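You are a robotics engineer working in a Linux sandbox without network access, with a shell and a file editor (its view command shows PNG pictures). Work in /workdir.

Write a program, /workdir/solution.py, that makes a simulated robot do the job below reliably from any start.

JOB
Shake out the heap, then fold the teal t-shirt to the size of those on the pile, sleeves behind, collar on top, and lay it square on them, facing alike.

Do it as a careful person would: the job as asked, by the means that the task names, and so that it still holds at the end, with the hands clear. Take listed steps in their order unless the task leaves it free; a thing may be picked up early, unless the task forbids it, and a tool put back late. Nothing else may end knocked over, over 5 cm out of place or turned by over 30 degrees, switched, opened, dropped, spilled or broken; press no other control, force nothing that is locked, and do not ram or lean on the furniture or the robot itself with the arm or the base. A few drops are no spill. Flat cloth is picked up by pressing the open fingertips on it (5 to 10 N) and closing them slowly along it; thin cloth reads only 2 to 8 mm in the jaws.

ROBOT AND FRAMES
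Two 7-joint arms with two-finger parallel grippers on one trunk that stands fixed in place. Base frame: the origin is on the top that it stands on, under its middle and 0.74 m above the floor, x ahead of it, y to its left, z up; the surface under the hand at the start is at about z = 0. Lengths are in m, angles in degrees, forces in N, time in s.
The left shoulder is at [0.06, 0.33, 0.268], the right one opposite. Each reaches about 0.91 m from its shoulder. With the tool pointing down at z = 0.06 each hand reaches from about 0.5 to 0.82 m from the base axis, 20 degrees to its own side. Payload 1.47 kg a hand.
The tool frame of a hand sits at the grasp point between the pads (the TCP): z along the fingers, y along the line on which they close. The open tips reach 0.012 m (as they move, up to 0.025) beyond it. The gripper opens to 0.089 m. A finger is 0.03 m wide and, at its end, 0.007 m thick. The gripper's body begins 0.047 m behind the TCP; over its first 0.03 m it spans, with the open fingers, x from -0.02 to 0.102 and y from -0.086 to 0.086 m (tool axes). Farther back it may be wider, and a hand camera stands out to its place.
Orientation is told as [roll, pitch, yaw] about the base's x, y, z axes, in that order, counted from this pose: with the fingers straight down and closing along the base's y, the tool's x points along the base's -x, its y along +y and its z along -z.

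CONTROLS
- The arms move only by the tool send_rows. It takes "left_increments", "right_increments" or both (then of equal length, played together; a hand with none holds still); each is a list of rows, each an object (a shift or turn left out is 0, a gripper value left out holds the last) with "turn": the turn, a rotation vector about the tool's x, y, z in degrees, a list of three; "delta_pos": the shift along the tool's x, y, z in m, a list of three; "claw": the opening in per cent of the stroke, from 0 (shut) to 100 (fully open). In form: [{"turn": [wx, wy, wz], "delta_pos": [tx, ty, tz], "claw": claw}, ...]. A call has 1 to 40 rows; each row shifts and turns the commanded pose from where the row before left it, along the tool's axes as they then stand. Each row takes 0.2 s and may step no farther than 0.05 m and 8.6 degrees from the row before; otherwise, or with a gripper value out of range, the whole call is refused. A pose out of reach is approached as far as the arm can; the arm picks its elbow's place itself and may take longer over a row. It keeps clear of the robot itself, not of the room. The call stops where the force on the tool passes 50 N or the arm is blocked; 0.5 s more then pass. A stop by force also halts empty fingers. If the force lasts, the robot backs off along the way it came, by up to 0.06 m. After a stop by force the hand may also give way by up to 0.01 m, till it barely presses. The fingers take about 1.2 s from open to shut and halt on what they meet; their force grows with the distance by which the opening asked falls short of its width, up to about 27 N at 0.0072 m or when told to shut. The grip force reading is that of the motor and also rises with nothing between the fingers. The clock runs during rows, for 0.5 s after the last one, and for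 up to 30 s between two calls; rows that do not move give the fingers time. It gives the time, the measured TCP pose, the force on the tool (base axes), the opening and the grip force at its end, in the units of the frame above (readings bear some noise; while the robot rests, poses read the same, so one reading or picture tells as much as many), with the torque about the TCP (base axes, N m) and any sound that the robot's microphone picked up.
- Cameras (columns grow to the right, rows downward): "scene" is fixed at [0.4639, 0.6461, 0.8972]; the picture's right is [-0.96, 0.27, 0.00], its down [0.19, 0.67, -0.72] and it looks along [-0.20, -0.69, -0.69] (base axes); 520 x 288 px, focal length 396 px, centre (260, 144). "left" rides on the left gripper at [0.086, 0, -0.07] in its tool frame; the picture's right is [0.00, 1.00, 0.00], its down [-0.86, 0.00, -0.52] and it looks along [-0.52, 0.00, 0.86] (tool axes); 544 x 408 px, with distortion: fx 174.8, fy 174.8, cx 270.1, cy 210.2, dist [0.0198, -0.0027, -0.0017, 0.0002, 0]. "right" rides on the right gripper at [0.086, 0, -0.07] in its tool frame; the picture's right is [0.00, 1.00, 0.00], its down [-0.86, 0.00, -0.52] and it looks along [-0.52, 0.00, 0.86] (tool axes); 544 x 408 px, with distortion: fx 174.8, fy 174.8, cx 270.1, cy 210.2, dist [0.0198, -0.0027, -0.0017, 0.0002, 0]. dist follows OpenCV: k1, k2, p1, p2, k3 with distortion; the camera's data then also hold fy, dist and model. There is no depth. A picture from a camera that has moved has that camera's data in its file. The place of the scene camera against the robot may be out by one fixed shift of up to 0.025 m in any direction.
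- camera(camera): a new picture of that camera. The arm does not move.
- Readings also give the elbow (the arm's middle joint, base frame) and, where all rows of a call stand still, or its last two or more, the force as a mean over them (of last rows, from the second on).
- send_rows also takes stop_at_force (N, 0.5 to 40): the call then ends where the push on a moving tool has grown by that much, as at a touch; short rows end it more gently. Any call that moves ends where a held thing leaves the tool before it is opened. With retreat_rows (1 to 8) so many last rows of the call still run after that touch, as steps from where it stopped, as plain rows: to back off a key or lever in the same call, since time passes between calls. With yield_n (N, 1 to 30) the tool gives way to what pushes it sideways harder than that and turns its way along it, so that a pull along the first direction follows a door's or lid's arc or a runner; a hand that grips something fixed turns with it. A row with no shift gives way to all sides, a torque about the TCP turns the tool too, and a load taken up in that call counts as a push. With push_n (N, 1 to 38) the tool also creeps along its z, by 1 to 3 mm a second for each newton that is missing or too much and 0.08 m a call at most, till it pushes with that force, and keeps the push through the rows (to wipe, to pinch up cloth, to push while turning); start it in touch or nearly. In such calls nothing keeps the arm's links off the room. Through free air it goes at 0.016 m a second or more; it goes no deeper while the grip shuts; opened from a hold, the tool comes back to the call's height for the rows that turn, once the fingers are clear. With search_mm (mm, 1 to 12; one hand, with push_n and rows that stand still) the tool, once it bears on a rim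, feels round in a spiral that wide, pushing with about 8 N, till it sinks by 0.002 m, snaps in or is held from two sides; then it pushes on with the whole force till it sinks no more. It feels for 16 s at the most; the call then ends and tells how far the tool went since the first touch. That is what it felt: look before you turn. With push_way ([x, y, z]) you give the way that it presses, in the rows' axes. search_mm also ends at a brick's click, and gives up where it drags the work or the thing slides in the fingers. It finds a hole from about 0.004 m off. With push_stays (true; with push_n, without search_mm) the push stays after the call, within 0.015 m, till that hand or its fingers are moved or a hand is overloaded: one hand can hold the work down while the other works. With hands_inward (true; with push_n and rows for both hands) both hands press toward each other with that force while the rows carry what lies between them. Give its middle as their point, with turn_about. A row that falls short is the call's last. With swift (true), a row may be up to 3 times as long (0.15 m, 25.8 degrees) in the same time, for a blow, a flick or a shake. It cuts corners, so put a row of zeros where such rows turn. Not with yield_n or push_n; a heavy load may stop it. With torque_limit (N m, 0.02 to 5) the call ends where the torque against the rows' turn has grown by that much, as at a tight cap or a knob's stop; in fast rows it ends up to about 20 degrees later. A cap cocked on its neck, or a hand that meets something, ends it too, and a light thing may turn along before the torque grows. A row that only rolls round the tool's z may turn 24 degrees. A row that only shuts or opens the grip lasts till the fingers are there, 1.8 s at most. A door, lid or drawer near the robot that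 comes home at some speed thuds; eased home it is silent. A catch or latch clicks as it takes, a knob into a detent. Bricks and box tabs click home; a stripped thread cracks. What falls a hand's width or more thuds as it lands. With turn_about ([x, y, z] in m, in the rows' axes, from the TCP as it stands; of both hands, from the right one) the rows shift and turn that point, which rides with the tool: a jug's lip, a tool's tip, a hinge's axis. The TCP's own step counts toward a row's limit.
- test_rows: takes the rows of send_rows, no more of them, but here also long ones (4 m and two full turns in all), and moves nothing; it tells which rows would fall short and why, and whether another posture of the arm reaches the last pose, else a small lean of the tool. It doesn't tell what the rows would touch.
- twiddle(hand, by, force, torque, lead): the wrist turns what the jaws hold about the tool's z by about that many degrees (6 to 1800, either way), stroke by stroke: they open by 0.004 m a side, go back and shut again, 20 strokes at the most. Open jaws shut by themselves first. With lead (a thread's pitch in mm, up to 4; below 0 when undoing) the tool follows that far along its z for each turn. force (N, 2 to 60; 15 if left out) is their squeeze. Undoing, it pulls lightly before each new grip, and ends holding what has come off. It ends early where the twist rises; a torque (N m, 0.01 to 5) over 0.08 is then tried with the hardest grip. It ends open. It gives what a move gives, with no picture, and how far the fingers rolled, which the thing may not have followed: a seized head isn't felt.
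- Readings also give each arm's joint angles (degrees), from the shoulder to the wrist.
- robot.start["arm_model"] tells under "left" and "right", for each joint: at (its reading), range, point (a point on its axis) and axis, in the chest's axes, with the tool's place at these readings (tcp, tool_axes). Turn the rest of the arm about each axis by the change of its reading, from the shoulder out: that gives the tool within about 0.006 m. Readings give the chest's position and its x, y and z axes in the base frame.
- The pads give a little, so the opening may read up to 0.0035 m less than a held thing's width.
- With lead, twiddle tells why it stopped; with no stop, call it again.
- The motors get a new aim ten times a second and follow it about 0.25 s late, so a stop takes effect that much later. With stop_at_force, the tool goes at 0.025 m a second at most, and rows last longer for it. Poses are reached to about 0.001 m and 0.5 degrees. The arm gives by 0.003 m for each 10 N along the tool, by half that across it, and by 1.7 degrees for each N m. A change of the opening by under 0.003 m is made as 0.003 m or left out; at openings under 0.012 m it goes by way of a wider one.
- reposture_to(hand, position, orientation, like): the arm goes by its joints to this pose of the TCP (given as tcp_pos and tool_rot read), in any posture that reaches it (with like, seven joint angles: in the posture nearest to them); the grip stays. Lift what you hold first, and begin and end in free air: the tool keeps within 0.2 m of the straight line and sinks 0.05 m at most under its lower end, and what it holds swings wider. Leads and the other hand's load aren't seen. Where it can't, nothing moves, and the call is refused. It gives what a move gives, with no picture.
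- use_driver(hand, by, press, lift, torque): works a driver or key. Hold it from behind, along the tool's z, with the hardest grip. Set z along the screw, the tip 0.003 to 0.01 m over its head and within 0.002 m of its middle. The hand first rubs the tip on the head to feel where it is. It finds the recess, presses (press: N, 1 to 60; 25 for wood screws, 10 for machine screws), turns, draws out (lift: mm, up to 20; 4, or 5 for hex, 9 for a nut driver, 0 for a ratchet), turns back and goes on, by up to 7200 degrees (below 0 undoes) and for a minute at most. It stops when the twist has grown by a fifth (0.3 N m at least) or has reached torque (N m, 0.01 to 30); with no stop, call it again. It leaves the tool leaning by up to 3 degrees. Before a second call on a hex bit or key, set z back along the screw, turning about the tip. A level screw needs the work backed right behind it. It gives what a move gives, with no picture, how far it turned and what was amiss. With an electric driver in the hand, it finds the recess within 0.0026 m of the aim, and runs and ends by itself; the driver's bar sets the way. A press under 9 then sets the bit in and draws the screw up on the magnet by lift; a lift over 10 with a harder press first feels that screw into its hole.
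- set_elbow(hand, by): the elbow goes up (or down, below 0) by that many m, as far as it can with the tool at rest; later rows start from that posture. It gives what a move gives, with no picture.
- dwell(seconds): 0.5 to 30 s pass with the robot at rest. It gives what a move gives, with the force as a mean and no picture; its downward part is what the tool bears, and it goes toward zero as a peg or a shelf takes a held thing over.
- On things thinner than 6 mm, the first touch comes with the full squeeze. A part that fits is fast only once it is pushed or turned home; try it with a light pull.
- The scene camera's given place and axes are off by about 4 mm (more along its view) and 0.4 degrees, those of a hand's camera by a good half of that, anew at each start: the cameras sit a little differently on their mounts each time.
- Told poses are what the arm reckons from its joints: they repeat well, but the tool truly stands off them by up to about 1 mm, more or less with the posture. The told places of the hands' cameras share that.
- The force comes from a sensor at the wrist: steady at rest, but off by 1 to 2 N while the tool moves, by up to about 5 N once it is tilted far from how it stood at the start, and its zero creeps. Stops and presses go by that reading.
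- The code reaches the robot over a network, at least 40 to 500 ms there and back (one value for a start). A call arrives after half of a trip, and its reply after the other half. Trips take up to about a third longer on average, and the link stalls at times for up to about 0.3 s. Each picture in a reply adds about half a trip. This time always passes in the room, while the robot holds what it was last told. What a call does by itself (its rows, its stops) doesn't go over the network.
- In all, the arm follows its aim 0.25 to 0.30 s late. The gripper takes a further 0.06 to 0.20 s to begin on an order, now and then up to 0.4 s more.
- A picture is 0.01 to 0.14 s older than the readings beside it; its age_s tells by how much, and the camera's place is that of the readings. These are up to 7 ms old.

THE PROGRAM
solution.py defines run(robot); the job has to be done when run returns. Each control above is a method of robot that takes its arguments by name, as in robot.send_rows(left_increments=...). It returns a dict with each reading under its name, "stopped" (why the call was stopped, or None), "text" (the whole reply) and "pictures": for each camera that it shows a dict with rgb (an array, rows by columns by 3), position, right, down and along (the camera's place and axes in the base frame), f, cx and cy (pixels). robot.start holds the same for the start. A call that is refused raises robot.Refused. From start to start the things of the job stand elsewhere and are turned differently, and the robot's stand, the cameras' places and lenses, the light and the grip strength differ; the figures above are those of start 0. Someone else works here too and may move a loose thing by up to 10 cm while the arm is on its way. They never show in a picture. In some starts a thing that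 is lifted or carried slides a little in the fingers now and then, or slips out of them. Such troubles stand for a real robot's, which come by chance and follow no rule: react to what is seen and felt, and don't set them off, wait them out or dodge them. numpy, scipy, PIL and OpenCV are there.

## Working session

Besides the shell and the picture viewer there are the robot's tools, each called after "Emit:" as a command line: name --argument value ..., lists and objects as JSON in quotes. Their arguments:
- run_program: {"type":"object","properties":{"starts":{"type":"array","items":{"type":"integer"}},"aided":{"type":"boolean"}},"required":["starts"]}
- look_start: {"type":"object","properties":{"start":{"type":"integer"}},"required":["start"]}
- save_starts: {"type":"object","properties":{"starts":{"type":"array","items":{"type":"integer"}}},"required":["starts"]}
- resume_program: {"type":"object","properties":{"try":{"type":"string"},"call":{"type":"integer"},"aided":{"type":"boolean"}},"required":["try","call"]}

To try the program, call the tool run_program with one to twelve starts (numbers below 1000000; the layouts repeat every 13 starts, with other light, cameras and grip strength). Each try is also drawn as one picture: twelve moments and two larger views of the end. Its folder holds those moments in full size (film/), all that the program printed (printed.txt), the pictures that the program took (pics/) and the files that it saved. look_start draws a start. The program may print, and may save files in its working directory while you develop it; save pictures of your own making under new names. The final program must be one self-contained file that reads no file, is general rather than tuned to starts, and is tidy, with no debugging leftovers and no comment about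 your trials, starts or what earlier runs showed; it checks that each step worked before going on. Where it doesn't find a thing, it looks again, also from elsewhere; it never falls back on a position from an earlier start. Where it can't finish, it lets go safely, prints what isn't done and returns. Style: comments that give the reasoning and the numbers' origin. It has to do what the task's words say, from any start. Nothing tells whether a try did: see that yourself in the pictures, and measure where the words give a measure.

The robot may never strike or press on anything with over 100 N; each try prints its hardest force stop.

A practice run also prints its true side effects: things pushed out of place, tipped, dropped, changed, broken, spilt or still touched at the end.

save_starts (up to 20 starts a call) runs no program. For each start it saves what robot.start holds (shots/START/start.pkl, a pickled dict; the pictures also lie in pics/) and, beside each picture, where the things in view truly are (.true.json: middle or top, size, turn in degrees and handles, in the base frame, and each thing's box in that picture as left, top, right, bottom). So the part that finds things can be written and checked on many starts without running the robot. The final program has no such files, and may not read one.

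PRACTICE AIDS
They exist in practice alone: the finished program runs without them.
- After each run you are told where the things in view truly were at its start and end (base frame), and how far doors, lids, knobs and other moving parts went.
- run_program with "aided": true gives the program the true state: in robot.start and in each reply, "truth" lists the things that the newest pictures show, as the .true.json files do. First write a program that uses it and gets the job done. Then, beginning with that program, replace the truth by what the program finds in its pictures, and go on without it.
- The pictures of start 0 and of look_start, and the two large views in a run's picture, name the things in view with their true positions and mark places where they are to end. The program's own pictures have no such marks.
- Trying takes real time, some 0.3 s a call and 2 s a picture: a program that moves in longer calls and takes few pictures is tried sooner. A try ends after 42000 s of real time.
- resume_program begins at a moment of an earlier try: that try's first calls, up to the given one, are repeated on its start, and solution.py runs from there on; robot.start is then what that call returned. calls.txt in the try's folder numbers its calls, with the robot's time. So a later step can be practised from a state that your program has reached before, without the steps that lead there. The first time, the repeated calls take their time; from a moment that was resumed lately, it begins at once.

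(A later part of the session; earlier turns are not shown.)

```bash
cd /workdir/dev; cat src/c_body.py
```

```text
# ---------------------------------------------------------------- moving the arms

def subdivide(waypoints, step, turn):
    """Poses along waypoints (... by m by 6), at most step m and turn degrees apart.

    All leading entries share the number of poses, so that two hands stay in time."""
    legs = np.diff(waypoints, axis=-2)
    need = np.maximum(np.linalg.norm(legs[..., :3], axis=-1) / step,
                      (np.abs(legs[..., 3]) + np.linalg.norm(legs[..., 4:], axis=-1)) / turn)
    counts = np.ceil(need.reshape(-1, need.shape[-1]).max(0) - 1e-6).astype(int)
    counts[-1] = max(counts[-1], 1)
    return np.concatenate([waypoints[..., i, None, :] + legs[..., i, None, :] * (np.arange(1, n + 1) / n)[:, None]
                           for i, n in enumerate(counts) if n], axis=-2)


def nearest(balls_a, balls_b):
    """Least gap between two arms' balls; leading axes broadcast."""
    squares = ((balls_a ** 2).sum(-1)[..., :, None] + (balls_b ** 2).sum(-1)[..., None, :]
               - 2 * balls_a @ balls_b.swapaxes(-1, -2))
    return (np.sqrt(np.maximum(squares, 0)) - Arm.WIDE_RADII[:, None] - Arm.WIDE_RADII).min((-1, -2))


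class Step:
    """One stretch of a hand's route: its choices and their drawbacks, in seconds.

    A route may begin with a fresh step, which brings an empty hand from anywhere, and from above,
    to one of the poses in choices (n by 6). In other steps (n by waypoints by 6) the hand turns
    evenly to the last waypoint's yaw and lean, which count from its bearing as it took the
    cloth. Waypoints that are places alone (n by waypoints by 3) leave the bearing as it is."""

    def __init__(self, choices, costs=0.0):
        self.choices = np.asarray(choices, float)
        self.costs = np.broadcast_to(costs, len(self.choices))
        self.fresh = self.choices.ndim == 2


STAY = Step(np.zeros((1, 0, 3)))
CLEAR = 0.09      # the height at which empty fingers travel, above the heap and the pile

# For each step the waypoints by hand; the least margin on the way; the cost; the postures in
# which fresh steps begin; and the balls of all postures on the way.
Plan = namedtuple("Plan", "legs margin cost starts swept")


class Routes:
    """The routes of one hand that are still in the running, step by step."""

    def __init__(self, body, hand, number):
        self.body, self.hand, self.arm, self.number = body, hand, body.arms[hand], number
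        self.now = body.margins(hand, body.joints(hand))[0]
        self.begin(body.joints(hand)[None], body.aim[hand][None], body.taken_at[hand][None], np.zeros(1))

    def begin(self, q, poses, taken, cost):
        self.start, self.q, self.last, self.taken, self.cost = q, q, poses, taken, cost
        self.margin = np.ones(len(q))
        self.balls = np.zeros((len(q), 0, len(Arm.RADII), 3), np.float32)
        self.waypoints = []

    def worth_trying(self, poses):
        """Which poses leave the wrist, 0.27 m behind the fingertips, in reach and free."""
        wrists = poses[:, :3] - 0.27 * pose_axes(poses)[:, :, 2]
        reach = np.linalg.norm(wrists - self.arm.points[0], axis=1)
        room = np.minimum.reduce([self.body.room.clearance(wrists, 0.045), reach - 0.17, 0.74 - reach])
        return room >= min(0, room.max() - 0.01)

    def descents(self, step):
        """Begins anew above each choice of a fresh step, with the elbow swung three ways: it
        creeps to one side as the hand goes on, and may have to set off from the other."""
        worth = self.worth_trying(step.choices)
        ends, costs = (np.repeat(a[worth], 3, 0) for a in (step.choices, step.costs))
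        rolls = np.tile(np.radians([0, -40, 40]), worth.sum())
        over = ends.copy()
        over[:, 2] = np.maximum(over[:, 2] + 0.075 * (over[:, 2] < 0.14), CLEAR)
        q = self.arm.reach(over, rolls)
        travel = np.abs(q - self.body.joints(self.hand))
        # With the upper arm upright the robot cannot set its roll, which then moves no elbow.
        unsure = travel[:, 2] * np.exp(-(q[:, 1] / 0.12) ** 2)
        self.now = self.body.WANTED_MARGIN
        self.begin(q, over, ends, 0.5 * travel.max(1) + np.abs(rolls) + 10 * unsure)
        return np.stack([over, ends], 1), np.arange(len(q)), costs

    def ways(self, step):
        """Every route continued by every choice, from its last pose on; whose continuation
        each is, and what the choice costs."""
        if step.fresh:
            return self.descents(step)
        parent, choice = np.divmod(np.arange(len(self.q) * len(step.choices)), len(step.choices))
        last, ends = self.last[parent], step.choices[choice]
        ways = np.repeat(last[:, None], 1 + ends.shape[1], 1)
        ways[:, 1:, :3] = ends[..., :3]
        if ends.shape[2] == 6:
            taken, end = self.taken[parent], ends[:, -1]
            end = pose_from(end[:, :3], pose_axes(end) @ TOOL_DOWN @ pose_axes(taken), end[:, 3] + taken[:, 3])
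            ways[..., 3:] = np.linspace(last[:, 3:], end[:, 3:], ways.shape[1], axis=1)
        worth = self.worth_trying(ways[:, -1])
        return ways[worth], parent[worth], step.costs[choice[worth]]

    def extend(self, ways, parent, cost, paths, partner=None, standing=None):
        """Keeps the best continuations. partner is the path of the other hand's fingers where
        that hand moves too, standing the other arm's balls where it has to stay as it is."""
        body = self.body
        q, nimble = self.arm.follow(self.q[parent], paths)
        margin, balls = body.margins(self.hand, q)
        short = np.linalg.norm(balls[..., -1, :] + TIP * pose_axes(paths)[..., 2] - paths[..., :3], axis=-1)
        margin = np.minimum(margin, 0.03 - 5 * short)
        # A hand in a tight spot may leave it: the shortfall is forgiven at first, unless it grows.
        fade = body.fade(self.balls.shape[1] + np.arange(paths.shape[1]))
        margin = margin + max(0, body.WANTED_MARGIN - self.now) * fade * (margin > self.now - 0.001)
        if standing is not None:
            margin = np.minimum(margin, nearest(balls, standing))
        margin = margin.min(1)
        # Joint travel stands for time. Near a singular posture the joints race and the real
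        # arm may go another way than foreseen, so such routes are made dear.
        travel = np.abs(np.diff(np.concatenate([self.q[parent, None], q], 1), axis=1)).max(2).sum(1)
        cost = (cost + self.cost[parent] + body.penalty(margin) + travel / 1.5
                + 12 * np.maximum(0, 1 - nimble.min(1) / 0.035) ** 2 + 4 * (q[..., 5].min(1) < 0))
        if partner is not None:
            # Two hands that each keep to their side of the middle between them cannot meet.
            apart = paths[..., :3] - partner
            apart /= np.linalg.norm(apart, axis=-1, keepdims=True) + 1e-9
            near = balls[:, :, Arm.WRIST:] - (paths[..., None, :3] + partner[:, None]) / 2
            side = (np.einsum("ntbi,nti->ntb", near, apart) - Arm.RADII[Arm.WRIST:]).min((1, 2))
            cost += 30 * np.maximum(0, 0.01 - side)
        # A beginning that looks dear now may be the only one that can go on, so the best few are
        # kept for each swing of the elbow and each third of the last joint's range.
        order = np.argsort(cost)
        order = order[cost[order] < cost[order[0]] + 50]
        family = np.round(self.start[parent[order]][:, [2, 6]] / np.radians([40, 120])) @ [1, 3]
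        keep = np.concatenate([order[family == f][:self.number // len(set(family))] for f in set(family)])
        keep = keep[np.argsort(cost[keep])]
        old = parent[keep]
        self.waypoints = [w[old] for w in self.waypoints] + [ways[keep, 1:]]
        self.balls = np.concatenate([self.balls[old], balls[keep]], 1)
        self.margin = np.minimum(self.margin[old], margin[keep])
        self.start, self.taken = self.start[old], self.taken[old]
        self.q, self.last, self.cost = q[keep, -1], ways[keep, -1], cost[keep]


class Body:
    """The two arms: absolute poses, routes that are checked against the room, and pictures."""

    WANTED_MARGIN = 0.025    # more clearance than this earns a route nothing
    LEAST_MARGIN = 0.002

    def __init__(self, robot, room, reading):
        self.robot, self.room, self.reading = robot, room, reading
        chest = np.array(robot.start["chest position"])
        self.arms = {h: Arm(robot.start["arm_model"][h], chest) for h in HANDS}
        self.aim = {h: self.measured(h) for h in HANDS}
        self.taken_at = dict(self.aim)
        self.holding = set()
        self.blocks = {h: np.zeros((0, 7)) for h in HANDS}      # postures in which an arm was blocked
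        self.chance = np.random.default_rng(0)
        self.rests = {h: self.possible_rests(h) for h in HANDS}

    def possible_rests(self, hand):
        """The postures of rest, turned every way that the room allows, and their balls.

        An arm in a corner has few of them, so variations make up the number."""
        turns = np.radians(np.arange(-105, 106, 15))
        plain = np.repeat(Arm.RESTS, len(turns), 0)
        plain[:, 0] = np.tile(turns, len(Arm.RESTS))
        varied = Arm.RESTS[0] + np.random.default_rng(0).normal(0, [0.7, 0.3, 0.5, 0.2, 0.3, 0.3, 0.7], (3000, 7))
        q = np.vstack([plain, varied])
        margin, balls = self.margins(hand, q)
        fit = (margin > 0.01) & (balls[:, -1, 2] > 0.15)
        fit[len(plain):] &= np.cumsum(fit)[len(plain):] <= 24
        return q[fit], balls[fit]

    def measured(self, hand, near_yaw=0.0):
        turn = Rotation.from_euler("xyz", self.reading[hand + "_tool_rot"], degrees=True)
        axes = turn.as_matrix() @ TOOL_DOWN
        return pose_from(self.reading[hand + "_tcp_pos"] + TIP * axes[:, 2], axes, near_yaw)

    def joints(self, hand):
        return np.radians(self.reading[hand + "_joint angles"])

    def balls(self, hand):
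        return self.arms[hand].balls(self.joints(hand))

    def gap(self, hand):
        return self.reading[hand + "_finger_gap"]

    def force(self, hand):
        return np.array(self.reading[hand + "_wrist_force"])

    def clock(self):
        return self.reading["clock"]

    def picture(self, camera):
        return self.robot.camera(camera=camera)["pictures"][camera]

    def heed(self, reply):
        """Takes in the reply to a move, and gives why it was stopped, or None."""
        self.reading.update(reply)
        stopped = reply["stopped"]
        for remark in reply:
            if "leant on" in remark:
                print(f"At {self.clock():.0f} s {remark}.")
        for hand in HANDS:
            if stopped and "blocked" in stopped and hand + " hand" in stopped:
                self.blocks[hand] = np.vstack([self.blocks[hand], self.joints(hand)])
        return stopped

    # ---- checking routes

    def margins(self, hand, q):
        """The room that postures q leave, and their balls."""
        gaps, balls = self.gaps(hand, q)
        return gaps.min(-1), balls

    def gaps(self, hand, q):
        """Each gap between a part of the arm and an obstacle in postures q, and their balls.

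        Nearness to a joint's limit counts as lack of room, too: 1 degree as 2 mm. So does nearness
        to a posture in which the arm was blocked."""
        arm = self.arms[hand]
        balls = arm.balls(q)
        spare = np.degrees(np.minimum(q - arm.limits[:, 0], arm.limits[:, 1] - q))
        spare[..., 3] = np.minimum(spare[..., 3], np.degrees(q[..., 3]) - 30)   # a stretched elbow
        from_blocks = np.degrees(np.abs(q[..., None, :] - self.blocks[hand]).max(-1))

        def from_column(base, height, radius):
            return from_segment(balls, [*base, 0], [*base, height]) - radius - Arm.RADII

        from_shoulder = np.linalg.norm(balls - balls[..., 1:2, :], axis=-1) - Arm.WIDE_RADII[1] - Arm.RADII
        # The fingers (the last ball) are meant to touch the table, but the robot lets them no
        # nearer than 0.1 m to the axis of the arm's foot.
        gaps = [self.room.clearance(balls, Arm.RADII)[..., 1:], (balls[..., 2] - Arm.RADII + 0.01)[..., :-1],
                from_column(arm.base, 0.3, 0.068)[..., Arm.WRIST:], from_column(arm.base, 0.08, 0.095)[..., -1:],
                from_column(self.arms[OTHER[hand]].base, 0.3, 0.08), from_shoulder[..., Arm.WRIST:],
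                0.002 * (spare - 4), 0.002 * (from_blocks - 12)]
        return np.concatenate(gaps, -1), balls

    def penalty(self, margin):
        return (100 * np.maximum(0, self.WANTED_MARGIN - margin)
                + (margin < self.LEAST_MARGIN) * (100 - 1000 * margin))

    @staticmethod
    def fade(index):
        return np.clip(1.3 - 0.3 * index, 0, 1)

    def search(self, steps):
        """The best Plan through steps (by hand: a list for one, or two lists of equal length)."""
        hands = list(steps)
        routes = [Routes(self, h, 48 if len(steps[h]) > 9 else 18) for h in hands]
        for pair in zip(*steps.values()):
            ways, parents, costs = zip(*(r.ways(step) for r, step in zip(routes, pair)))
            longest = max(2, *(w.shape[1] for w in ways))
            ways = [np.pad(w, [(0, 0), (0, longest - w.shape[1]), (0, 0)], "edge") for w in ways]
            both = np.concatenate(ways)
            paths = subdivide(both, 0.06, 22)
            if any(step.fresh for step in pair):
                paths = np.concatenate([both[:, :1], paths], 1)
            paths = np.split(paths, [len(ways[0])])
            for i, hand in enumerate(hands):
                # An idle, empty hand is not looked at here: it will make way.
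                other = ({"partner": paths[1 - i][..., :3].mean(0)} if len(hands) == 2
                         else {"standing": self.balls(OTHER[hand])} if OTHER[hand] in self.holding else {})
                routes[i].extend(ways[i], parents[i], costs[i], paths[i], **other)
        if len(hands) == 1:
            # An idle arm needs some posture of rest that is clear of the whole route.
            idle = self.rests[OTHER[hands[0]]][1]
            between = np.array([nearest(balls[:, None], idle).min(0).max() for balls in routes[0].balls])
            between += OTHER[hands[0]] in self.holding
            total = routes[0].cost + self.penalty(between)
            picks = [np.argmin(total)]
            margin, cost = min(routes[0].margin[picks[0]], between[picks[0]]), total.min()
        else:
            a, b = routes
            between = np.array([nearest(balls, b.balls).min(1) for balls in a.balls])
            total = a.cost[:, None] + b.cost + self.penalty(between)
            picks = np.unravel_index(np.argmin(total), total.shape)
            margin, cost = min(a.margin[picks[0]], b.margin[picks[1]], between[picks]), total[picks]
        chosen = list(zip(hands, routes, picks))
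        legs = [{h: r.waypoints[k][i] for h, r, i in chosen} for k in range(len(routes[0].waypoints))]
        return Plan(legs, margin, cost, {h: r.start[i] for h, r, i in chosen if steps[h][0].fresh},
                    np.concatenate([r.balls[i] for _, r, i in chosen]))

    def plan(self, steps, what):
        """As search, but fails where even the best route has no room."""
        plan = self.search(steps)
        if plan.margin < self.LEAST_MARGIN:
            raise Failure(f"the arms have no room for {what}")
        return plan

    # ---- taking empty hands from posture to posture

    def joint_way(self, hand, start, goal, other):
        """Postures that lead on straight lines from start to goal, past the other arm's balls;
        None where none are found."""
        def gaps(q):
            fixed, balls = self.gaps(hand, q)
            over_cloth = (balls[..., 2] - Arm.RADII - self.room.ground(balls))[..., Arm.WRIST:] - 0.05
            # The robot leaves a line on which the hand would sink 0.05 m under its lower end.
            height = balls[..., -1:, 2]
            sinking = height[..., [0, -1], :].min(-2, keepdims=True) - height
            return np.concatenate([fixed, over_cloth, 0.05 - sinking, nearest(balls, other)[..., None]], -1)

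        ends = np.array([start, goal])
        lacks = np.maximum(0, 2 * self.LEAST_MARGIN - gaps(ends))

        def forgiven(q):
            # A gap that is too narrow at an end is forgiven: that gap alone, and only near that end.
            near = np.clip(1.2 - np.abs(q[..., None, :] - ends).max(-1) / 0.5, 0, 1)
            return gaps(q) + np.maximum(near[..., :1] * lacks[0], near[..., 1:] * lacks[1])

        if nearest(self.arms[hand].balls(goal), other) < self.LEAST_MARGIN:
            return None
        direct = forgiven(np.linspace(start, goal, 25))
        # No gap need be wider on the way than at the ends.
        tight = np.maximum(0, self.WANTED_MARGIN - direct[[0, -1]].min(0))
        if np.all(direct > np.minimum(0.012, self.WANTED_MARGIN - tight - 0.002)):
            return [goal]
        ways = np.zeros((0, 4, 7))
        for count, shaking in ((300, 0.12), (900, 0.4), (50, 0.12), (50, 0.12)):
            ways = np.concatenate([ways, self.detours(hand, ends, count, shaking, ways)])
            # All ways are checked coarsely, and the best of them finely.
            for fineness in (10, 30):
                least = forgiven(np.linspace(ways[:, :-1], ways[:, 1:], fineness, axis=2)).min((1, 2))
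                free, travel = least.min(1) >= self.LEAST_MARGIN, np.abs(np.diff(ways, axis=1))
                cost = (travel.max(2) + travel.mean(2)).sum(1) + 3 * self.penalty(least + tight).sum(1)
                order = np.lexsort((cost, ~free))
                ways = ways[order[:12]]
            if free[order[0]] and (least[order[0]] + tight).min() > 0.02:
                break
        return list(ways[0, 1:]) if free[order[0]] else None

    def detours(self, hand, ends, count, shaking, good):
        """Ways between ends through two postures: count new ones, whose postures are drawn in toward
        a rest and shaken up, and variations of the ways in good."""
        chance = self.chance
        shares = np.sort(chance.random((count, 2, 1)), 1) + chance.normal(0, 0.25, (count, 1, 7))
        via = ends[0] + np.clip(shares, 0, 1) * (ends[1] - ends[0])
        rests = Arm.RESTS[chance.integers(len(Arm.RESTS), size=(count, 1))]
        drawn_in = np.minimum(1, 1.5 * chance.random((count, 2, 1))) * [0, 1, 0, 1, 1, 1, 0]
        via += (rests - via) * drawn_in + chance.normal(0, shaking, (count, 1, 7))
        via = np.concatenate([via, chance.normal(np.repeat(good[:, 1:3], 20, 0), 0.08)])
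        # For a hand that is high up and nearly level, the robot may pick quite another posture.
        tips, tools = self.arms[hand].forward(via.reshape(-1, 7))[:2]
        via = via[((tips[:, 2] < 0.36) & (tools[:, 2, 2] < -0.6)).reshape(-1, 2).all(1)]
        return np.insert(via, [0, 2], ends, axis=1)

    def ranked_rests(self, hand, avoid):
        """Postures of rest, first those that are easy to get to and well clear of the balls in avoid."""
        now = self.joints(hand)
        q = self.rests[hand][0] + [0, 0, 0, 0, 0, 0, now[6] / 2]
        q = np.vstack([q[self.margins(hand, q)[0] > 0.01], self.rests[hand][0]])
        margin, balls = self.margins(hand, np.linspace(now, q, 7))
        apart = nearest(balls[-1, :, None], avoid).min(1)
        on_the_way = np.minimum(margin, nearest(balls, self.balls(OTHER[hand])))[1:].min(0)
        return q[np.argsort(np.abs(q - now).max(1) + self.penalty(np.minimum(margin[-1], apart))
                            + 30 * np.maximum(0, 0.1 - apart) + 2 * (on_the_way < 0.012))]

    def moves_for(self, order):
        """The postures that take the arms through order (pairs of hand and goal), or None."""
        at, moves = {h: self.joints(h) for h in HANDS}, []
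        for hand, goal in order:
            if not np.array_equal(goal, at[hand]):
                way = self.joint_way(hand, at[hand], goal, self.arms[OTHER[hand]].balls(at[OTHER[hand]]))
                if way is None:
                    return None
                at[hand], moves = goal, moves + [(hand, q) for q in way]
        return moves

    def moves_to(self, plan):
        """The postures that take the arms to where plan begins, and an idle arm out of its way."""
        goals = {h: plan.starts.get(h, self.joints(h)) for h in HANDS}
        rests = {}
        for hand in sorted(set(HANDS) - self.holding, key=lambda h: (h in plan.legs[0], h)):
            other = OTHER[hand]
            coming = self.arms[other].balls(np.linspace(self.joints(other), goals[other], 8))
            idle = hand not in plan.legs[0]
            rests[hand] = self.ranked_rests(hand, np.concatenate([coming, plan.swept]) if idle else coming)
            if idle and nearest(np.concatenate([coming, plan.swept]), self.balls(hand)).min() < 0.06:
                goals[hand] = rests[hand][0]
        # One arm goes after the other. Where they are in each other's way, one rests in between,
        # and if need be both.
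        turns = [[(h, goals[h]), (OTHER[h], goals[OTHER[h]])] for h in HANDS]
        orders = turns + [[(turn[1][0], rests[turn[1][0]][0])] + turn for turn in turns if turn[1][0] in rests]
        for k in range(40):
            resting = [(h, self.chance.choice(rests[h][:10 + k])) for h, _ in turns[k % 2] if h in rests]
            orders.append(resting[k % 3 == 0:] + turns[k // 2 % 2])
        found = []
        for k, order in enumerate(orders):
            found += [moves for moves in [self.moves_for(order)] if moves is not None]
            if found and (k >= 3 or len(found[-1]) <= 3):
                return min(found, key=len)
        raise Failure("the arms are in each other's way")

    def begin(self, plan):
        """Takes the arms to where plan begins. Should the robot choose another posture than the one
        asked for, the rest of the way is worked out anew."""
        if not any(all(self.reposture(hand, q) for hand, q in self.moves_to(plan)) for _ in range(3)):
            raise Failure("the arms do not take the postures asked for")
        for hand in plan.starts:
            self.aim[hand] = self.measured(hand, plan.legs[0][hand][-1, 3])

    def swing(self, hand, q):
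        tip, tool = (a[0] for a in self.arms[hand].forward(q[None])[:2])
        stopped = self.heed(self.robot.reposture_to(
            hand=hand, position=(tip - TIP * tool[:, 2]).tolist(), like=np.degrees(q).tolist(),
            orientation=Rotation.from_matrix(tool @ TOOL_DOWN).as_euler("xyz", degrees=True).tolist()))
        self.aim[hand] = self.measured(hand)
        return stopped

    def reposture(self, hand, q, halvings=2):
        """Goes to posture q, and tells whether the arm stands so."""
        arm, before = self.arms[hand], self.joints(hand)
        try:
            stopped = self.swing(hand, q)
            if stopped:
                # The way back is the only one that is known to be free.
                with suppress(self.robot.Refused):
                    self.swing(hand, before)
                raise Failure(stopped)
        except self.robot.Refused:
            # The robot refuses a swing that strays far from the straight line. Its halves stray
            # less, and a quarter is short enough to be done in rows.
            if halvings:
                return all(self.reposture(hand, part, halvings - 1) for part in ((before + q) / 2, q))
            self.taken_at[hand] = np.zeros(6)
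            goal = pose_from(*arm.forward(q[None])[:2], self.aim[hand][3])
            self.go(self.plan({hand: [Step([goal])]}, "a move").legs)
        return np.linalg.norm(self.balls(hand) - arm.balls(q), axis=1).max() < 0.04

    # ---- sending rows

    def send(self, paths, openings=None, **options):
        """Plays poses, one a row. openings maps a hand to one opening in m, or one for each row."""
        count = len(next(iter(paths.values())))
        for first in range(0, count, 40):
            rows = {}
            for hand, path in paths.items():
                poses = np.vstack([self.aim[hand], path[first:first + 40]])
                back = pose_axes(poses).swapaxes(1, 2)
                tcp = poses[:, :3] - TIP * back[:, 2]
                shifts = (back[:-1] @ np.diff(tcp, axis=0)[..., None])[..., 0]
                turns = Rotation.from_matrix(back[:-1] @ back[1:].swapaxes(1, 2)).as_rotvec(degrees=True)
                rows[hand] = [{"delta_pos": s.tolist(), "turn": t.tolist()} for s, t in zip(shifts, turns)]
                if openings and hand in openings:
                    for row, opening in zip(rows[hand], np.broadcast_to(openings[hand], count)[first:]):
                        row["claw"] = float(np.clip(100 * opening / STROKE, 0, 100))
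                self.aim[hand] = poses[-1]
            stopped = self.heed(self.robot.send_rows(**{h + "_increments": r for h, r in rows.items()}, **options))
            for hand in paths:
                now = self.measured(hand, self.aim[hand][3])
                short = np.linalg.norm((now - self.aim[hand])[:3])
                if short > 0.02 and "push_n" not in options:
                    stopped = stopped or f"the {hand} hand fell short of its goal"
                # Under load the arm gives way, so there the pose asked for is the better guess.
                if stopped or "push_n" in options or short > 0.01 or np.linalg.norm(self.force(hand)) < 3:
                    self.aim[hand] = now
            if stopped:
                return stopped
        return None

    def move(self, legs, openings=None, speed=0.22, rest=0, **options):
        """Goes through the waypoints of legs at speed (m/s), then stands still for rest rows."""
        hands = list(legs[0])
        ways = {h: self.aim[h][None] for h in hands}
        for leg in legs:
            count = len(next(iter(leg.values())))
            ways = {h: np.vstack([way, leg[h] if h in leg else way[[-1] * count]]) for h, way in ways.items()}
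        ways = np.array(list(ways.values()))
        swift = speed > 0.225
        # A row lasts 0.2 s, and may turn by 8.6 degrees (a swift one by 25.8).
        paths = subdivide(ways, speed * 0.2, 20 if swift else 8.2)
        if swift:
            # Half steps at both ends, so that the hand sets off and arrives gently.
            first, last = (ways[:, :1] + paths[:, :1]) / 2, paths[:, -1:]
            before = paths[:, -2:-1] if paths.shape[1] > 1 else first
            paths = np.concatenate([first, paths[:, :-1], (before + last) / 2, last], 1)
            options["swift"] = True
        paths = np.concatenate([paths] + [paths[:, -1:]] * rest, 1)
        return self.send(dict(zip(hands, paths)), openings, **options)

    def go(self, legs, openings=None, **options):
        """As move, for moves that nothing should stop."""
        stopped = self.move(legs, openings, **options)
        if stopped:
            raise Failure(stopped)

    def grip(self, openings):
        """Only opens or shuts; such a row lasts till the fingers are there."""
        self.send({h: self.aim[h][None] for h in openings}, openings)
```

```bash
cd /workdir/dev; cat src/i_job.py
```

```text
# ---------------------------------------------------------------- the job

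BEND = 0.0075       # the cloth that the bend of a crease takes up
TAPER = 0.003       # by which each crease runs inward toward the hem, so that the hem stays hidden
RIDGE = 0.07        # the height of a ridge that is gathered twice with the whole stroke
PATIENCE = 1400     # the time till which a poor fold is done anew; one attempt takes about 450 s


class Job(Worker):
    """Shakes the shirt out, lays it flat, folds its sides under, and halves it on the way to the pile.

    Each stage first looks whether the stage before has worked, then does its part, and returns
    the next stage."""

    def __init__(self, robot):
        super().__init__(robot)
        self.turnings = 0        # since the shirt was last shaken out
        self.setbacks = 0
        # Once the shirt has been laid down by one side: the ways to its hem and to its other side.
        self.to_hem, self.to_free = None, -self.room.ahead
        self.creased = False     # whether it was then held along a crease

    # ---- shaking out

    def hang(self, cloth, tips):
        """The left hand lifts the shirt by one of tips, shakes it, and trails it along the table."""
        middle = self.middle_run()

        def option(tip, beyond):
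            grasp, out = cloth.tip_near(tip, self.inset())
            pinch = Pinch(grasp, across(out), READY, twists=ANY_TWIST, surface=0.006)
            # The shirt is 0.5 m long from corner to corner.
            top = self.spot(0.17, middle + beyond, 0.5)

            def to(point, choices=HIGH_LEANS, weight=0.2):
                return through([point], 0, (-90, 0, 90), choices, weight)

            return pinch, {"left": [
                pinch.approach(),
                through([above(0.7 * grasp + 0.3 * self.room.place(0.17, middle), 0.22)], 0, (-50, 0, 50), HIGH_LEANS, 0.3),
                to(self.spot(0.17, middle, 0.42)), to(top), Step([[top - [0, 0, 0.11], top] * 3]),
                to(self.spot(0.16, middle - 0.05, 0.27)), to(self.spot(0.15, middle - 0.29, 0.03), LOW_LEANS, 0.5)]}

        pinch, plan = self.first_with_room((option(tip, beyond) for tip in tips for beyond in (0.2, 0.14)),
                                           "lifting the shirt")
        self.take(plan, {"left": pinch})
        self.carry(plan.legs[1:4], speed=0.35)
        self.shake(plan.legs[4])
        note("hung")
        self.carry(plan.legs[5:], speed=0.3)
        note("trailed")

    def shake_out(self, cloth):
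        """Hangs the shirt from one end after another, and spreads it between the last two.

        What trails farthest behind the hand is a sleeve or a corner of the hem. Spread between a
        sleeve and the opposite corner, the shirt shows its collar and one whole side."""
        self.turnings, self.to_hem = 0, None
        # Tips at the wall are those that were held last time, and one that gave trouble is passed over.
        tips = sorted(cloth.sharpest(), key=lambda tip: self.room.depth(tip) < 0.14)[self.setbacks % 3:]
        for _ in range(4):
            if not self.body.holding:
                self.hang(cloth, tips)
            cloth = self.find_shirt((0.03, 0.3))
            if cloth is None:
                break
            end = cloth.farthest(-self.room.left)
            # From a true end it trails 0.37 m or more.
            length = np.linalg.norm(end - self.body.aim["left"][:2])
            note("length", length=length)
            if length > 0.36:
                grasp, out = cloth.tip_near(end, self.inset())
                try:
                    self.spread({"right": Pinch(grasp, across(out), twists=ANY_TWIST, surface=0.005)}, 0.47, Lay(0.3))
                    return self.flatten
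                except Missed:
                    self.misses += 1
                    self.release(["right"])
            else:
                tips = sorted(cloth.sharpest(), key=lambda tip: self.room.run(tip) < self.room.run(end) - 0.06)
                self.release()
        raise Failure("the shirt stays tangled")

    def spread(self, pinches, widest, lay, turns=None):
        """Both hands lift the shirt, pull it taut (widest apart at most), shake it and lay it down.

        turns gives a hand a turn of its own on the way."""
        body, room = self.body, self.room
        held = {h: pinches[h].point if h in pinches else body.aim[h][:2] for h in HANDS}
        width = min(widest, np.linalg.norm(held["left"] - held["right"]))
        turns = {h: wrap(heading(room.left) - heading(held["left"] - held["right"]) + (turns or {}).get(h, 0))
                 for h in HANDS}
        twists, high = (-35, 0, 35), lay.hanging + 0.035

        def place(hand, width, middle, depth, z):
            return self.spot(depth, middle + SIDES[hand] * width / 2, z)

        def laying(hand, width, middle, front):
            at, depth = partial(place, hand, width, middle), lay.held_at(front)
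            first, second, last = ([at(*point) for point in stretch] for stretch in lay.way(front))
            return [Step([[at(depth, high)]]), Step([[at(depth - 0.06 * lay.toward, high - 0.01), at(depth, high)] * 2]),
                    Step([first]), through(second, turns[hand], twists, HIGH_LEANS, 0.7, lay.pitch / 2 * room.ahead),
                    through(last, turns[hand], (-20, 0, 20), LOW_LEANS, 4, lay.pitch * room.ahead)]

        def lifting(hand, middle, front):
            top = place(hand, width, middle, lay.held_at(front), high)
            return [pinches[hand].approach() if hand in pinches else STAY,
                    through([above(0.6 * held[hand] + 0.4 * top[:2], 0.2)], 0.4 * turns[hand], twists, HIGH_LEANS, 0.3),
                    through([top], turns[hand], twists, HIGH_LEANS, 0.5),
                    *laying(hand, max(width, widest - 0.04), middle, front)]

        options = ((site, {h: lifting(h, *site) for h in HANDS}) for site in self.sites(lay.front))
        (middle, front), plan = self.first_with_room(options, "spreading the shirt", body.LEAST_MARGIN)
        self.take(plan, pinches)
        self.carry(plan.legs[1:3], speed=0.3)
        for apart in np.arange(widest, width + 0.005, -0.03):
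            plan = body.search({h: [Step([[place(h, apart, middle, lay.held_at(front), high)]])] for h in HANDS})
            if plan.margin >= body.LEAST_MARGIN:
                body.move(plan.legs, speed=0.025, stop_at_force=2.5)
                break
        # Cloth that is laid down stretched would spring back into folds.
        width = np.linalg.norm((body.aim["left"] - body.aim["right"])[:2]) - 0.015
        note("stretched", width=width, site=np.round([middle, front], 3), start=lay.front)
        _, plan = self.first_with_room(((w, {h: laying(h, w, middle, front - less) for h in HANDS})
                                        for w in (width, width - 0.03) for less in (0, 0.03, 0.07)),
                                       "laying the shirt down", body.LEAST_MARGIN, -0.002)
        body.go(plan.legs[:1])
        self.shake(plan.legs[1])
        self.carry(plan.legs[2:3], speed=0.03)      # slowly, while the swinging dies down
        note("still", photos=len(pinches) == 2)
        self.carry(plan.legs[3:], speed=0.16)
        note("spread", lay="%s%+d" % ("tuck" if lay.tuck else "flip", lay.toward), pitch=[round(body.aim[h][4:] @ room.ahead) for h in HANDS])
        self.to_free, self.creased = -lay.toward * room.ahead, False
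        self.release()

    def sites(self, front):
        """Runs at which both hands might lay the shirt, each with a depth as near to front as may be."""
        room, middle = self.room, self.middle_run()
        shifts = [0, -0.035] + ([0.035] if middle + 0.3 < room.run(room.pile.corners()).min() else [])
        # The shirt has to stay in front of the post or an arm that stands between the hands.
        columns = [np.zeros(2)] + [arm.base for arm in self.body.arms.values()]
        front = min([front] + [room.depth(c) - 0.085 for c in columns if abs(room.run(c) - middle) < 0.2])
        return [(middle + shift, front - less) for less in (0, 0.02, 0.045, 0.09) for shift in shifts]

    # ---- laying it flat

    def flatten(self):
        """Takes the shirt, however it lies, one step nearer to lying face up with its sides folded under."""
        cloth = self.find_shirt()
        if cloth is None:
            return self.take_off()
        if self.room.run(cloth.centre) > self.middle_run() + 0.17:
            return self.fetch(cloth)
        self.turnings += 1
        if self.to_hem is not None and cloth.print is not None and cloth.area > 0.075 and self.turnings < 9:
            sheet = Sheet(cloth, self.to_hem, self.to_free)
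            note("sheet", cloth=cloth, frame=sheet.frame, **sheet.faults())
            if max(sheet.faults().values()) < 1:
                return self.fold_side(sheet)
        match = cloth.match(self.to_free)
        parts = match.parts
        note("match", cloth=cloth, match=match)
        face_up = cloth.print is not None
        # The outline meets a tangle's rim by up to 0.46; a true match shows its collar, and its
        # sleeve or else its side.
        known = (match.score > 0.48 and (parts["collar"] + parts["sleeve"] > 1.05 or cloth.area > OUTLINE.OPEN_AREA)
                 or cloth.area > 0.088 and parts["collar"] > 0.7 and parts["side"] > 0.55)
        # Spread by one side it covers 0.08 square metres or more, unless a part is caught in a fold.
        usable = cloth.area > (0.062 if self.to_hem is None else 0.079) and (match.score > 0.42 if face_up else known)
        if usable and self.turnings < 8:
            return self.smooth(cloth, match, face_up)
        hem = cloth.hem() if self.turnings < 3 else None
        return self.shake_out(cloth) if hem is None else self.spread_by_hem(cloth, hem)

    def spread_by_hem(self, cloth, ends):
        """Hung from both ends of its hem, the shirt falls open, though its sleeves droop."""
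        left, right = sorted(ends, key=self.room.run)
        along = unit(right - left)
        self.spread({hand: Pinch(cloth.nearest(end - 0.025 * SIDES[hand] * along, self.inset() - 0.002), across(along),
                                 twists=(0, -20, 20, -40, 40), surface=0.005) for hand, end in zip(HANDS, (left, right))},
                    0.3, Lay(OUTLINE.LENGTH - 0.03, -1))
        self.turnings, self.to_hem, self.to_free = 2, None, -self.room.left
        return self.flatten

    def smooth(self, cloth, match, face_up):
        """Hung from one shoulder and the hem's corner below it, the shirt has no part that could
        droop, so it can be laid down flat, and face up."""
        frame = match.frame
        tip = cloth.nearest(frame.at(match.side * (OUTLINE.HALF_WIDTH + 0.03), OUTLINE.LENGTH + 0.04))
        # Where the hem lies folded over on top, the fingers catch that flap, which runs mirrored.
        crease = cloth.flap_on_top(match)
        down = frame.down if crease is None else mirrored(frame.down, crease)
        note("flap", top=crease is not None)
        hem = Pinch(cloth.tip_near(tip, self.inset() - 0.003)[0], across(down), twists=(0, -20, 20, -40, 40), surface=0.005)
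        # A sleeve that will lie on top must not cover the print, so its shoulder is taken farther out.
        # The hem's flap would stay hooked over the line between the hands, if that passed beneath it.
        x, at_hem = 0.14 if crease is not None else 0.115 if face_up else 0.125, self.hand_toward(frame.down)
        outward = np.sign(match.side * frame.side @ self.room.ahead)
        shoulder = Pinch(self.shoulder(cloth, frame, match.side * x), frame.side, twists=(0, -15, 15))
        self.spread({at_hem: hem, OTHER[at_hem]: shoulder}, 0.37,
                    Lay(OUTLINE.HALF_SPAN + x, outward if face_up else -outward, face_up),
                    {at_hem: heading(frame.down) - heading(down)})
        self.to_hem = -SIDES[at_hem] * self.room.left
        return self.flatten

    def hand_toward(self, way):
        return "left" if way @ self.room.left > 0 else "right"

    def shoulder(self, cloth, frame, x):
        edge = cloth.edge(frame.at(x, OUTLINE.top_edge(x)), -frame.down, 0.03)
        return cloth.nearest(edge + (self.inset() + 0.003) * frame.down, 0.016)

    # ---- folding

    def strip_width(self):
        """The width to fold to: each crease eases by 0.01 m as the shirt is carried and smoothed."""
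        return self.room.pile.width - 0.021

    def fold_side(self, sheet):
        """Takes the flat shirt by both ends of a crease, and folds the side beyond it under."""
        cloth, frame, side, corner = sheet.cloth, sheet.frame, sheet.side, sheet.corner
        at_hem, half = self.hand_toward(frame.down), self.strip_width() / 2
        edge, strays = sheet.crease()
        neck, kite, tip = side * edge.local(np.array([frame.origin, cloth.print, corner.tip]))[:, 0]
        note("crease", strays=strays, neck=neck, kite=kite, tip=tip)

        def pinches(x, hem, **how):
            hem = cloth.edge(hem, frame.down, 0.04) - self.inset() * frame.down
            return {hand: Pinch(place, side * frame.side, twists=(0, -15, 15), **how)
                    for hand, place in ((at_hem, hem), (OTHER[at_hem], self.shoulder(cloth, frame, side * x)))}

        hem = corner.tip - (OUTLINE.HALF_WIDTH - half - BEND + TAPER) * corner.out
        in_place = abs(neck - half) < 0.016 and abs(kite - half) < 0.02 and tip > 2 * half + 0.02
        if self.creased and strays < 0.012 and in_place:
            # The second crease makes up for half of the first one's error; the rest shifts the collar.
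            x = (3 * half - neck) / 2 + BEND
            too_wide = side * edge.local(hem)[0] - (neck + x - 2 * TAPER)
            self.tuck(pinches(x, hem - max(too_wide, too_wide / 2) * corner.out, one_sided=1), neck + x)
            return self.stack
        self.spread(pinches(half + BEND, hem), 0.38,
                    Lay(OUTLINE.HALF_SPAN + half + BEND, np.sign(self.to_free @ self.room.ahead), True))
        self.creased = True
        note("first crease")
        return self.flatten

    def tuck(self, pinches, width):
        """Swings the shirt's middle up about its first crease, till the second side hangs free, and
        lays it back on that side."""
        along = unit(pinches["left"].point - pinches["right"].point)
        out = across(along) * np.sign(across(along) @ self.to_free)
        # The first crease has to stay on the table, and the middle leans a little over the hanging side.
        high, back = width - 0.016, width - 0.046

        def steps(hand):
            # The hands draw apart by a few millimetres, so that the crease between them is straight.
            start = pinches[hand].point - 0.004 * SIDES[hand] * along
            way = [(0.35 * back, 0.65 * high, 0, 0.5), (back, high, 0, 0.5), (0.055, 0.06, -15, 1), (-0.005, 0.014, -30, 4)]
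            return [pinches[hand].approach()] + [
                through([above(start - gone * out, z)], 0, (0, -15, 15), LOW_LEANS, weight, pitch * out)
                for gone, z, pitch, weight in way]

        _, plan = self.first_with_room([(0, {h: steps(h) for h in HANDS})], "folding the second side")
        self.take(plan, pinches)
        self.carry(plan.legs[1:3], speed=0.14)
        note("raised", photos=True)
        self.carry(plan.legs[3:], speed=0.12)
        note("spread", lay="second", pitch=[round(self.body.aim[h][4:] @ out) for h in HANDS])
        self.to_free, self.creased = -self.to_free, False
        self.release()

    def unfold(self, cloth):
        """Lifts a badly folded strip by the ends of its first crease, so that it falls open again."""
        room, out = self.room, self.to_free
        tips = {h: cloth.farthest(unit(out - side * room.left)) for h, side in SIDES.items()}
        self.spread({h: Pinch(cloth.nearest(tip, self.inset()), out, twists=(0, -15, 15), surface=0.005)
                     for h, tip in tips.items()},
                    0.38, Lay(OUTLINE.HALF_SPAN + self.strip_width() / 2 - 0.01, np.sign(out @ room.ahead), True))
        self.turnings = 2
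        return self.flatten

    def stack(self):
        """Lifts the strip by its middle, which folds the hem behind, and lays it on the pile."""
        depth = self.room.depth(self.body.aim["left"][:2] + 0.11 * self.to_free)
        cloth = self.find_shirt((depth - 0.13, depth + 0.13), 0.03, 0.009)
        if cloth is None or cloth.print is None:
            return self.flatten
        strip = Strip(cloth, self.to_hem)
        note("measure", width=strip.width, length=strip.length, uneven=strip.uneven, collar=strip.collar)
        if strip.length < 0.38 or strip.width > 0.25:
            return self.flatten
        # In a strip that is too wide, the sleeves do not reach the middle, where they have to be held.
        faults = [abs(strip.width - self.strip_width() + 0.003), strip.uneven, OUTLINE.LENGTH + 0.005 - strip.length,
                  0.025 if strip.collar is None else abs(strip.collar[0])]
        if max(faults) > (0.018 if self.body.clock() < PATIENCE else 0.03):
            return self.unfold(cloth)
        # The upper half has to cover the hem.
        self.to_pile(strip.frame, max(self.find_pile().length + 0.003, strip.length / 2))
        return self.tidy

    # ---- onto the pile, and off it again

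    def round_base(self, hand, start, end):
        """Three places on the way from start to end that keep hanging cloth off the arm's own base."""
        base = self.body.arms[hand].base
        away = np.linspace(start, end, 5)[1:-1] - base
        return base + away * np.maximum(1, 0.25 / np.linalg.norm(away, axis=1))[:, None]

    def way_to_pile(self, hand, turn, start, fold):
        """Steps that lift the shirt at start, lay it on the pile from its collar to its fold, and leave it."""
        pile, hanging = self.room.pile, fold - RIDGE
        onward, high = pile.frame.down, pile.top + hanging + 0.045
        # The bend of the fold takes up 0.015 m.
        end = pile.frame.at(0, (pile.length - fold + 0.015) / 2 + hanging)
        # The shirt is drawn along for the last bit, which pulls its lower half straight.
        over = end - (hanging + 0.015) * onward
        via = self.round_base(hand, start, over)

        def to(points, z, share, pitch, weight):
            way = direction(heading(onward) + (share - 1) * turn)
            choices = pitches(way, range(-60, 31, 15), (-20, -8, 0, 8, 20))
            # A lean to the side would hang the shirt askew.
            return Step(through([above(p, z) for p in points], share * turn, (0,), choices).choices,
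                        weight * (((choices @ way + pitch) / 30) ** 2 + (choices @ across(way) / 7) ** 2))

        # Fingers that point toward the collar bend the hanging shirt so that its sides stay shut.
        return [Step([[above(start, 0.012)]]),
                to([start], hanging / 2, 0, 15, 0.7), to([start], hanging + 0.035, 0, 30, 0.7),
                *(to([place], high - pile.top * (pile.outside(place) > 0.16), share, 30, 0.5)
                  for place, share in zip(via, (0.25, 0.5, 0.75))),
                to([over], high, 1, 45, 5), Step([[above(over, high - 0.03)]]),
                to([(over + end) / 2], pile.top + hanging / 2 + 0.022, 1, 40, 3), to([end], pile.top + 0.025, 1, 35, 3),
                Step([[above(end + RIDGE / 2 * onward, pile.top + 0.015 + RIDGE)]])]

    def raise_ridge(self, frame, fold):
        """Pinches up a ridge across the strip at fold and leaves it standing; gives its middle.

        A hand at each side keeps it straight, and holds each folded side to the layers above it."""
        def pinch(x, one_sided=0.0):
            return Pinch(frame.at(x, fold), -frame.down, STROKE, one_sided, surface=0.007, easy_tilt=18 if x else 3)

        options = [{h: pinch(x * side) for h, side in SIDES.items()} for x in (0.048, -0.048, 0.06, -0.06)]
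        options += [{h: pinch(0, 0.5)} for h in HANDS[::-1]]
        pinches, plan = self.first_with_room(((o, {h: [p.approach()] for h, p in o.items()}) for o in options),
                                             "raising a ridge")
        self.take(plan, pinches)
        note("ridge", gaps=[round(self.body.gap(h) * 1000, 1) for h in pinches], tilts=[round(self.body.aim[h][4:] @ frame.side) for h in pinches], photos=True)
        self.release()
        return np.mean([p.point for p in pinches.values()], 0)

    def to_pile(self, frame, fold):
        """Lifts the strip by a ridge across it at fold, which folds the hem behind, and lays it on the pile.

        The ridge is gathered twice, so that the fingers reach the sleeves beneath it and hold them, too."""
        body, pile = self.body, self.room.pile
        pinch = Pinch(self.raise_ridge(frame, fold), -frame.down, STROKE, 1, surface=0.009, easy_tilt=3)
        # Tilted fingers would press beside the middle, and miss a sleeve.
        approach = pinch.approach((0, -6, 6, -12, 12, -20, 20))

        def options():
            for hand, arm in body.arms.items():
                # The wrist cannot turn all round, so the longer way may be the only one.
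                swing = wrap(heading(pile.middle - arm.base) - heading(pinch.point - arm.base))
                for turn in wrap(heading(pile.frame.down) - heading(frame.down)) + np.array([0, -360, 360]):
                    if abs(turn - swing) < 240 and np.linalg.norm(pile.middle - arm.base) < 0.8:
                        yield hand, {hand: [approach] + self.way_to_pile(hand, turn, pinch.point, fold)}

        hand, plan = self.first_with_room(options(), "carrying the folded shirt", enough=np.inf)
        self.take(plan, {hand: pinch})
        note("gathered", gap=body.gap(hand) * 1000, photos=True)
        self.carry(plan.legs[1:4], speed=0.14)
        note("lifted", photos=True)
        self.carry(plan.legs[4:8], speed=0.2)
        self.carry(plan.legs[8:9], speed=0.025)      # slowly, while the swinging dies down
        note("over pile", photos=True)
        self.carry(plan.legs[9:-1], speed=0.1)
        note("on pile", photos=True)
        # The ridge swells as the grip eases, and must not stay wedged in the fingers.
        self.release(slack=0.05, depth=RIDGE)

    def rub(self, place, way, opening=READY, shift=(0, 0)):
        """Sets the fingers lightly on the shirt on the pile, opening apart along way, and opens them
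        fully while the hand makes shift."""
        # The shirt is 0.02 m thick. Fingers that are to slide it must bear on it from the start.
        surface = self.room.pile.top + (0.012 if any(shift) else 0.02)
        pinch = Pinch(place, way, opening, twists=(0, -15, 15), surface=surface, easy_tilt=10)
        steps = [pinch.approach(), Step([[above(place, surface + 0.07)]])]
        # This is left out where the arms cannot do it, as the next look judges the shirt anyway.
        with suppress(Failure):
            hand, plan = self.first_with_room(((h, {h: steps}) for h in self.hands_for(place)),
                                              "smoothing the shirt", self.body.LEAST_MARGIN)
            self.sweep(plan, {hand: pinch}, STROKE, 5, shift)
            self.body.go([{hand: self.body.aim[hand][None] + [0, 0, 0.085, 0, 0, 0]}], speed=0.12)
        self.body.grip({h: READY for h in HANDS})

    def stroke(self, packet):
        """Spreads pleats out: across the neck and the chest, and toward the corners of the fold."""
        frame = packet.frame
        for y in (-0.065, -0.005):
            self.rub(frame.at(0, y), frame.side)
        for x in (-0.048, 0.048):
            self.rub(frame.at(x, 0.05), frame.down)
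        note("stroked")

    def square_up(self, packet):
        """Slides each half of the shirt on the pile toward its place."""
        pile = self.room.pile
        for y in (-0.045, 0.055):
            place = packet.frame.at(0, y)
            shift = pile.middle + y * pile.frame.down - place
            # The layers shear by about 0.007 m before the lowest one slides.
            if np.linalg.norm(shift) > 0.005:
                self.rub(place, packet.frame.side, STROKE, shift + 0.007 * unit(shift))
        note("nudged")

    def tidy(self):
        """Smooths the shirt on the pile and squares it up. If it is not neat even then, it is folded anew."""
        last_try = self.body.clock() > PATIENCE
        # While there is time, the shirt has to keep well within the limits, as the pictures err a little.
        allowed = np.interp(self.body.clock(), [PATIENCE / 2, PATIENCE], [0.7, 0.85])
        packet = self.find_packet()
        # One round leaves small pleats behind. A shape that is still far out after it will not come right.
        for rounds, hopeless in enumerate((1.4, allowed + 0.2, allowed + 0.1, 0), 1):
            if rounds > 1 and packet.off_pile() > allowed:
                self.square_up(packet)
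                packet = self.find_packet()
            self.stroke(packet)
            packet = self.find_packet()
            if rounds > 1 and packet.worst() < allowed or packet.misshapen() > hopeless and not last_try:
                break
        print(f"On the pile: {packet}.")
        if packet.worst() < (1 if last_try else allowed):
            note("ACCEPTED", photos=True)
            return None
        if last_try:
            raise Unfinished("the shirt lies on the pile, but not neatly")
        return self.take_off

    def take_off(self):
        """Fetches the shirt from the pile: by a part that has slid off, or else by its middle."""
        pile = self.room.pile
        view = TopView(self.room, self.look_down_on(pile.corners(), 1.9)[:1], pile.top)
        parts = view.cloth_parts(pile.outside(view.xy) < 0.025)
        return self.fetch(Cloth(view, parts[0][0]) if parts else None)

    def fetch(self, cloth):
        """Brings the shirt back between the arms: from where cloth lies, or else from the pile."""
        room, pile = self.room, self.room.pile
        goal = room.place(0.2, self.middle_run() - 0.05)
        places = [pile.middle + 0.03 * (self.misses % 3) * direction(130 * self.misses)] if cloth is None else [
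            cloth.nearest(cloth.centre, 0.03), cloth.nearest(goal, 0.03)]

        def option(hand, place):
            surface = room.ground(place) + (0.02 if cloth is None else 0.008)
            pinch = Pinch(place, room.left, READY, twists=ANY_TWIST, surface=surface)
            way = [[above(place, 0.28)], [above(p, 0.3) for p in self.round_base(hand, place, goal)]]
            return (hand, pinch), {hand: [pinch.approach()] + [through(w, 0, (-60, 0, 60), HIGH_LEANS, 0.3) for w in way]
                                   + [through([above(goal, 0.08)], 0, (-90, 0, 90), LOW_LEANS, 0.3)]}

        (hand, pinch), plan = self.first_with_room((option(h, p) for p in places for h in HANDS[::-1]), "fetching the shirt")
        self.take(plan, {hand: pinch})
        self.carry(plan.legs[1:])
        note("fetched", photos=True)
        self.release()
        self.to_hem = None
        return self.flatten

    # ---- from stage to stage

    def begin(self):
        self.body.grip({h: READY for h in HANDS})
        self.find_pile()
        return self.flatten

    def run(self):
        stage = self.begin
        while stage:
            if self.setbacks >= 25 or self.body.clock() > PATIENCE + 700 and stage == self.flatten:
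                raise Unfinished("the shirt could not be folded and laid on the pile")
            try:
                stage = stage()
            # A shape that is too odd to be measured counts as a failed step, too.
            except (Failure, self.body.robot.Refused, ValueError, IndexError) as failure:
                note("FAILED", why=failure, at=failure.__traceback__)
                print(f"A step failed at {self.body.clock():.0f} s: {failure}.")
                self.setbacks += 1
                self.let_go()
                if isinstance(failure, Missed):
                    self.misses += 1
                else:
                    self.turnings += 2
                    self.to_hem, self.to_free = None, -self.to_free
                    stage = self.flatten if self.room.pile else self.begin


def run(robot):
    try:
        Job(robot).run()
    except Unfinished as reason:
        print(f"Not done: {reason}.")
    except (Failure, robot.Refused) as reason:
        print(f"Not done: the shirt does not lie folded on the pile, as {reason}.")
    else:
        print("Done: the shirt lies folded on the pile.")
```

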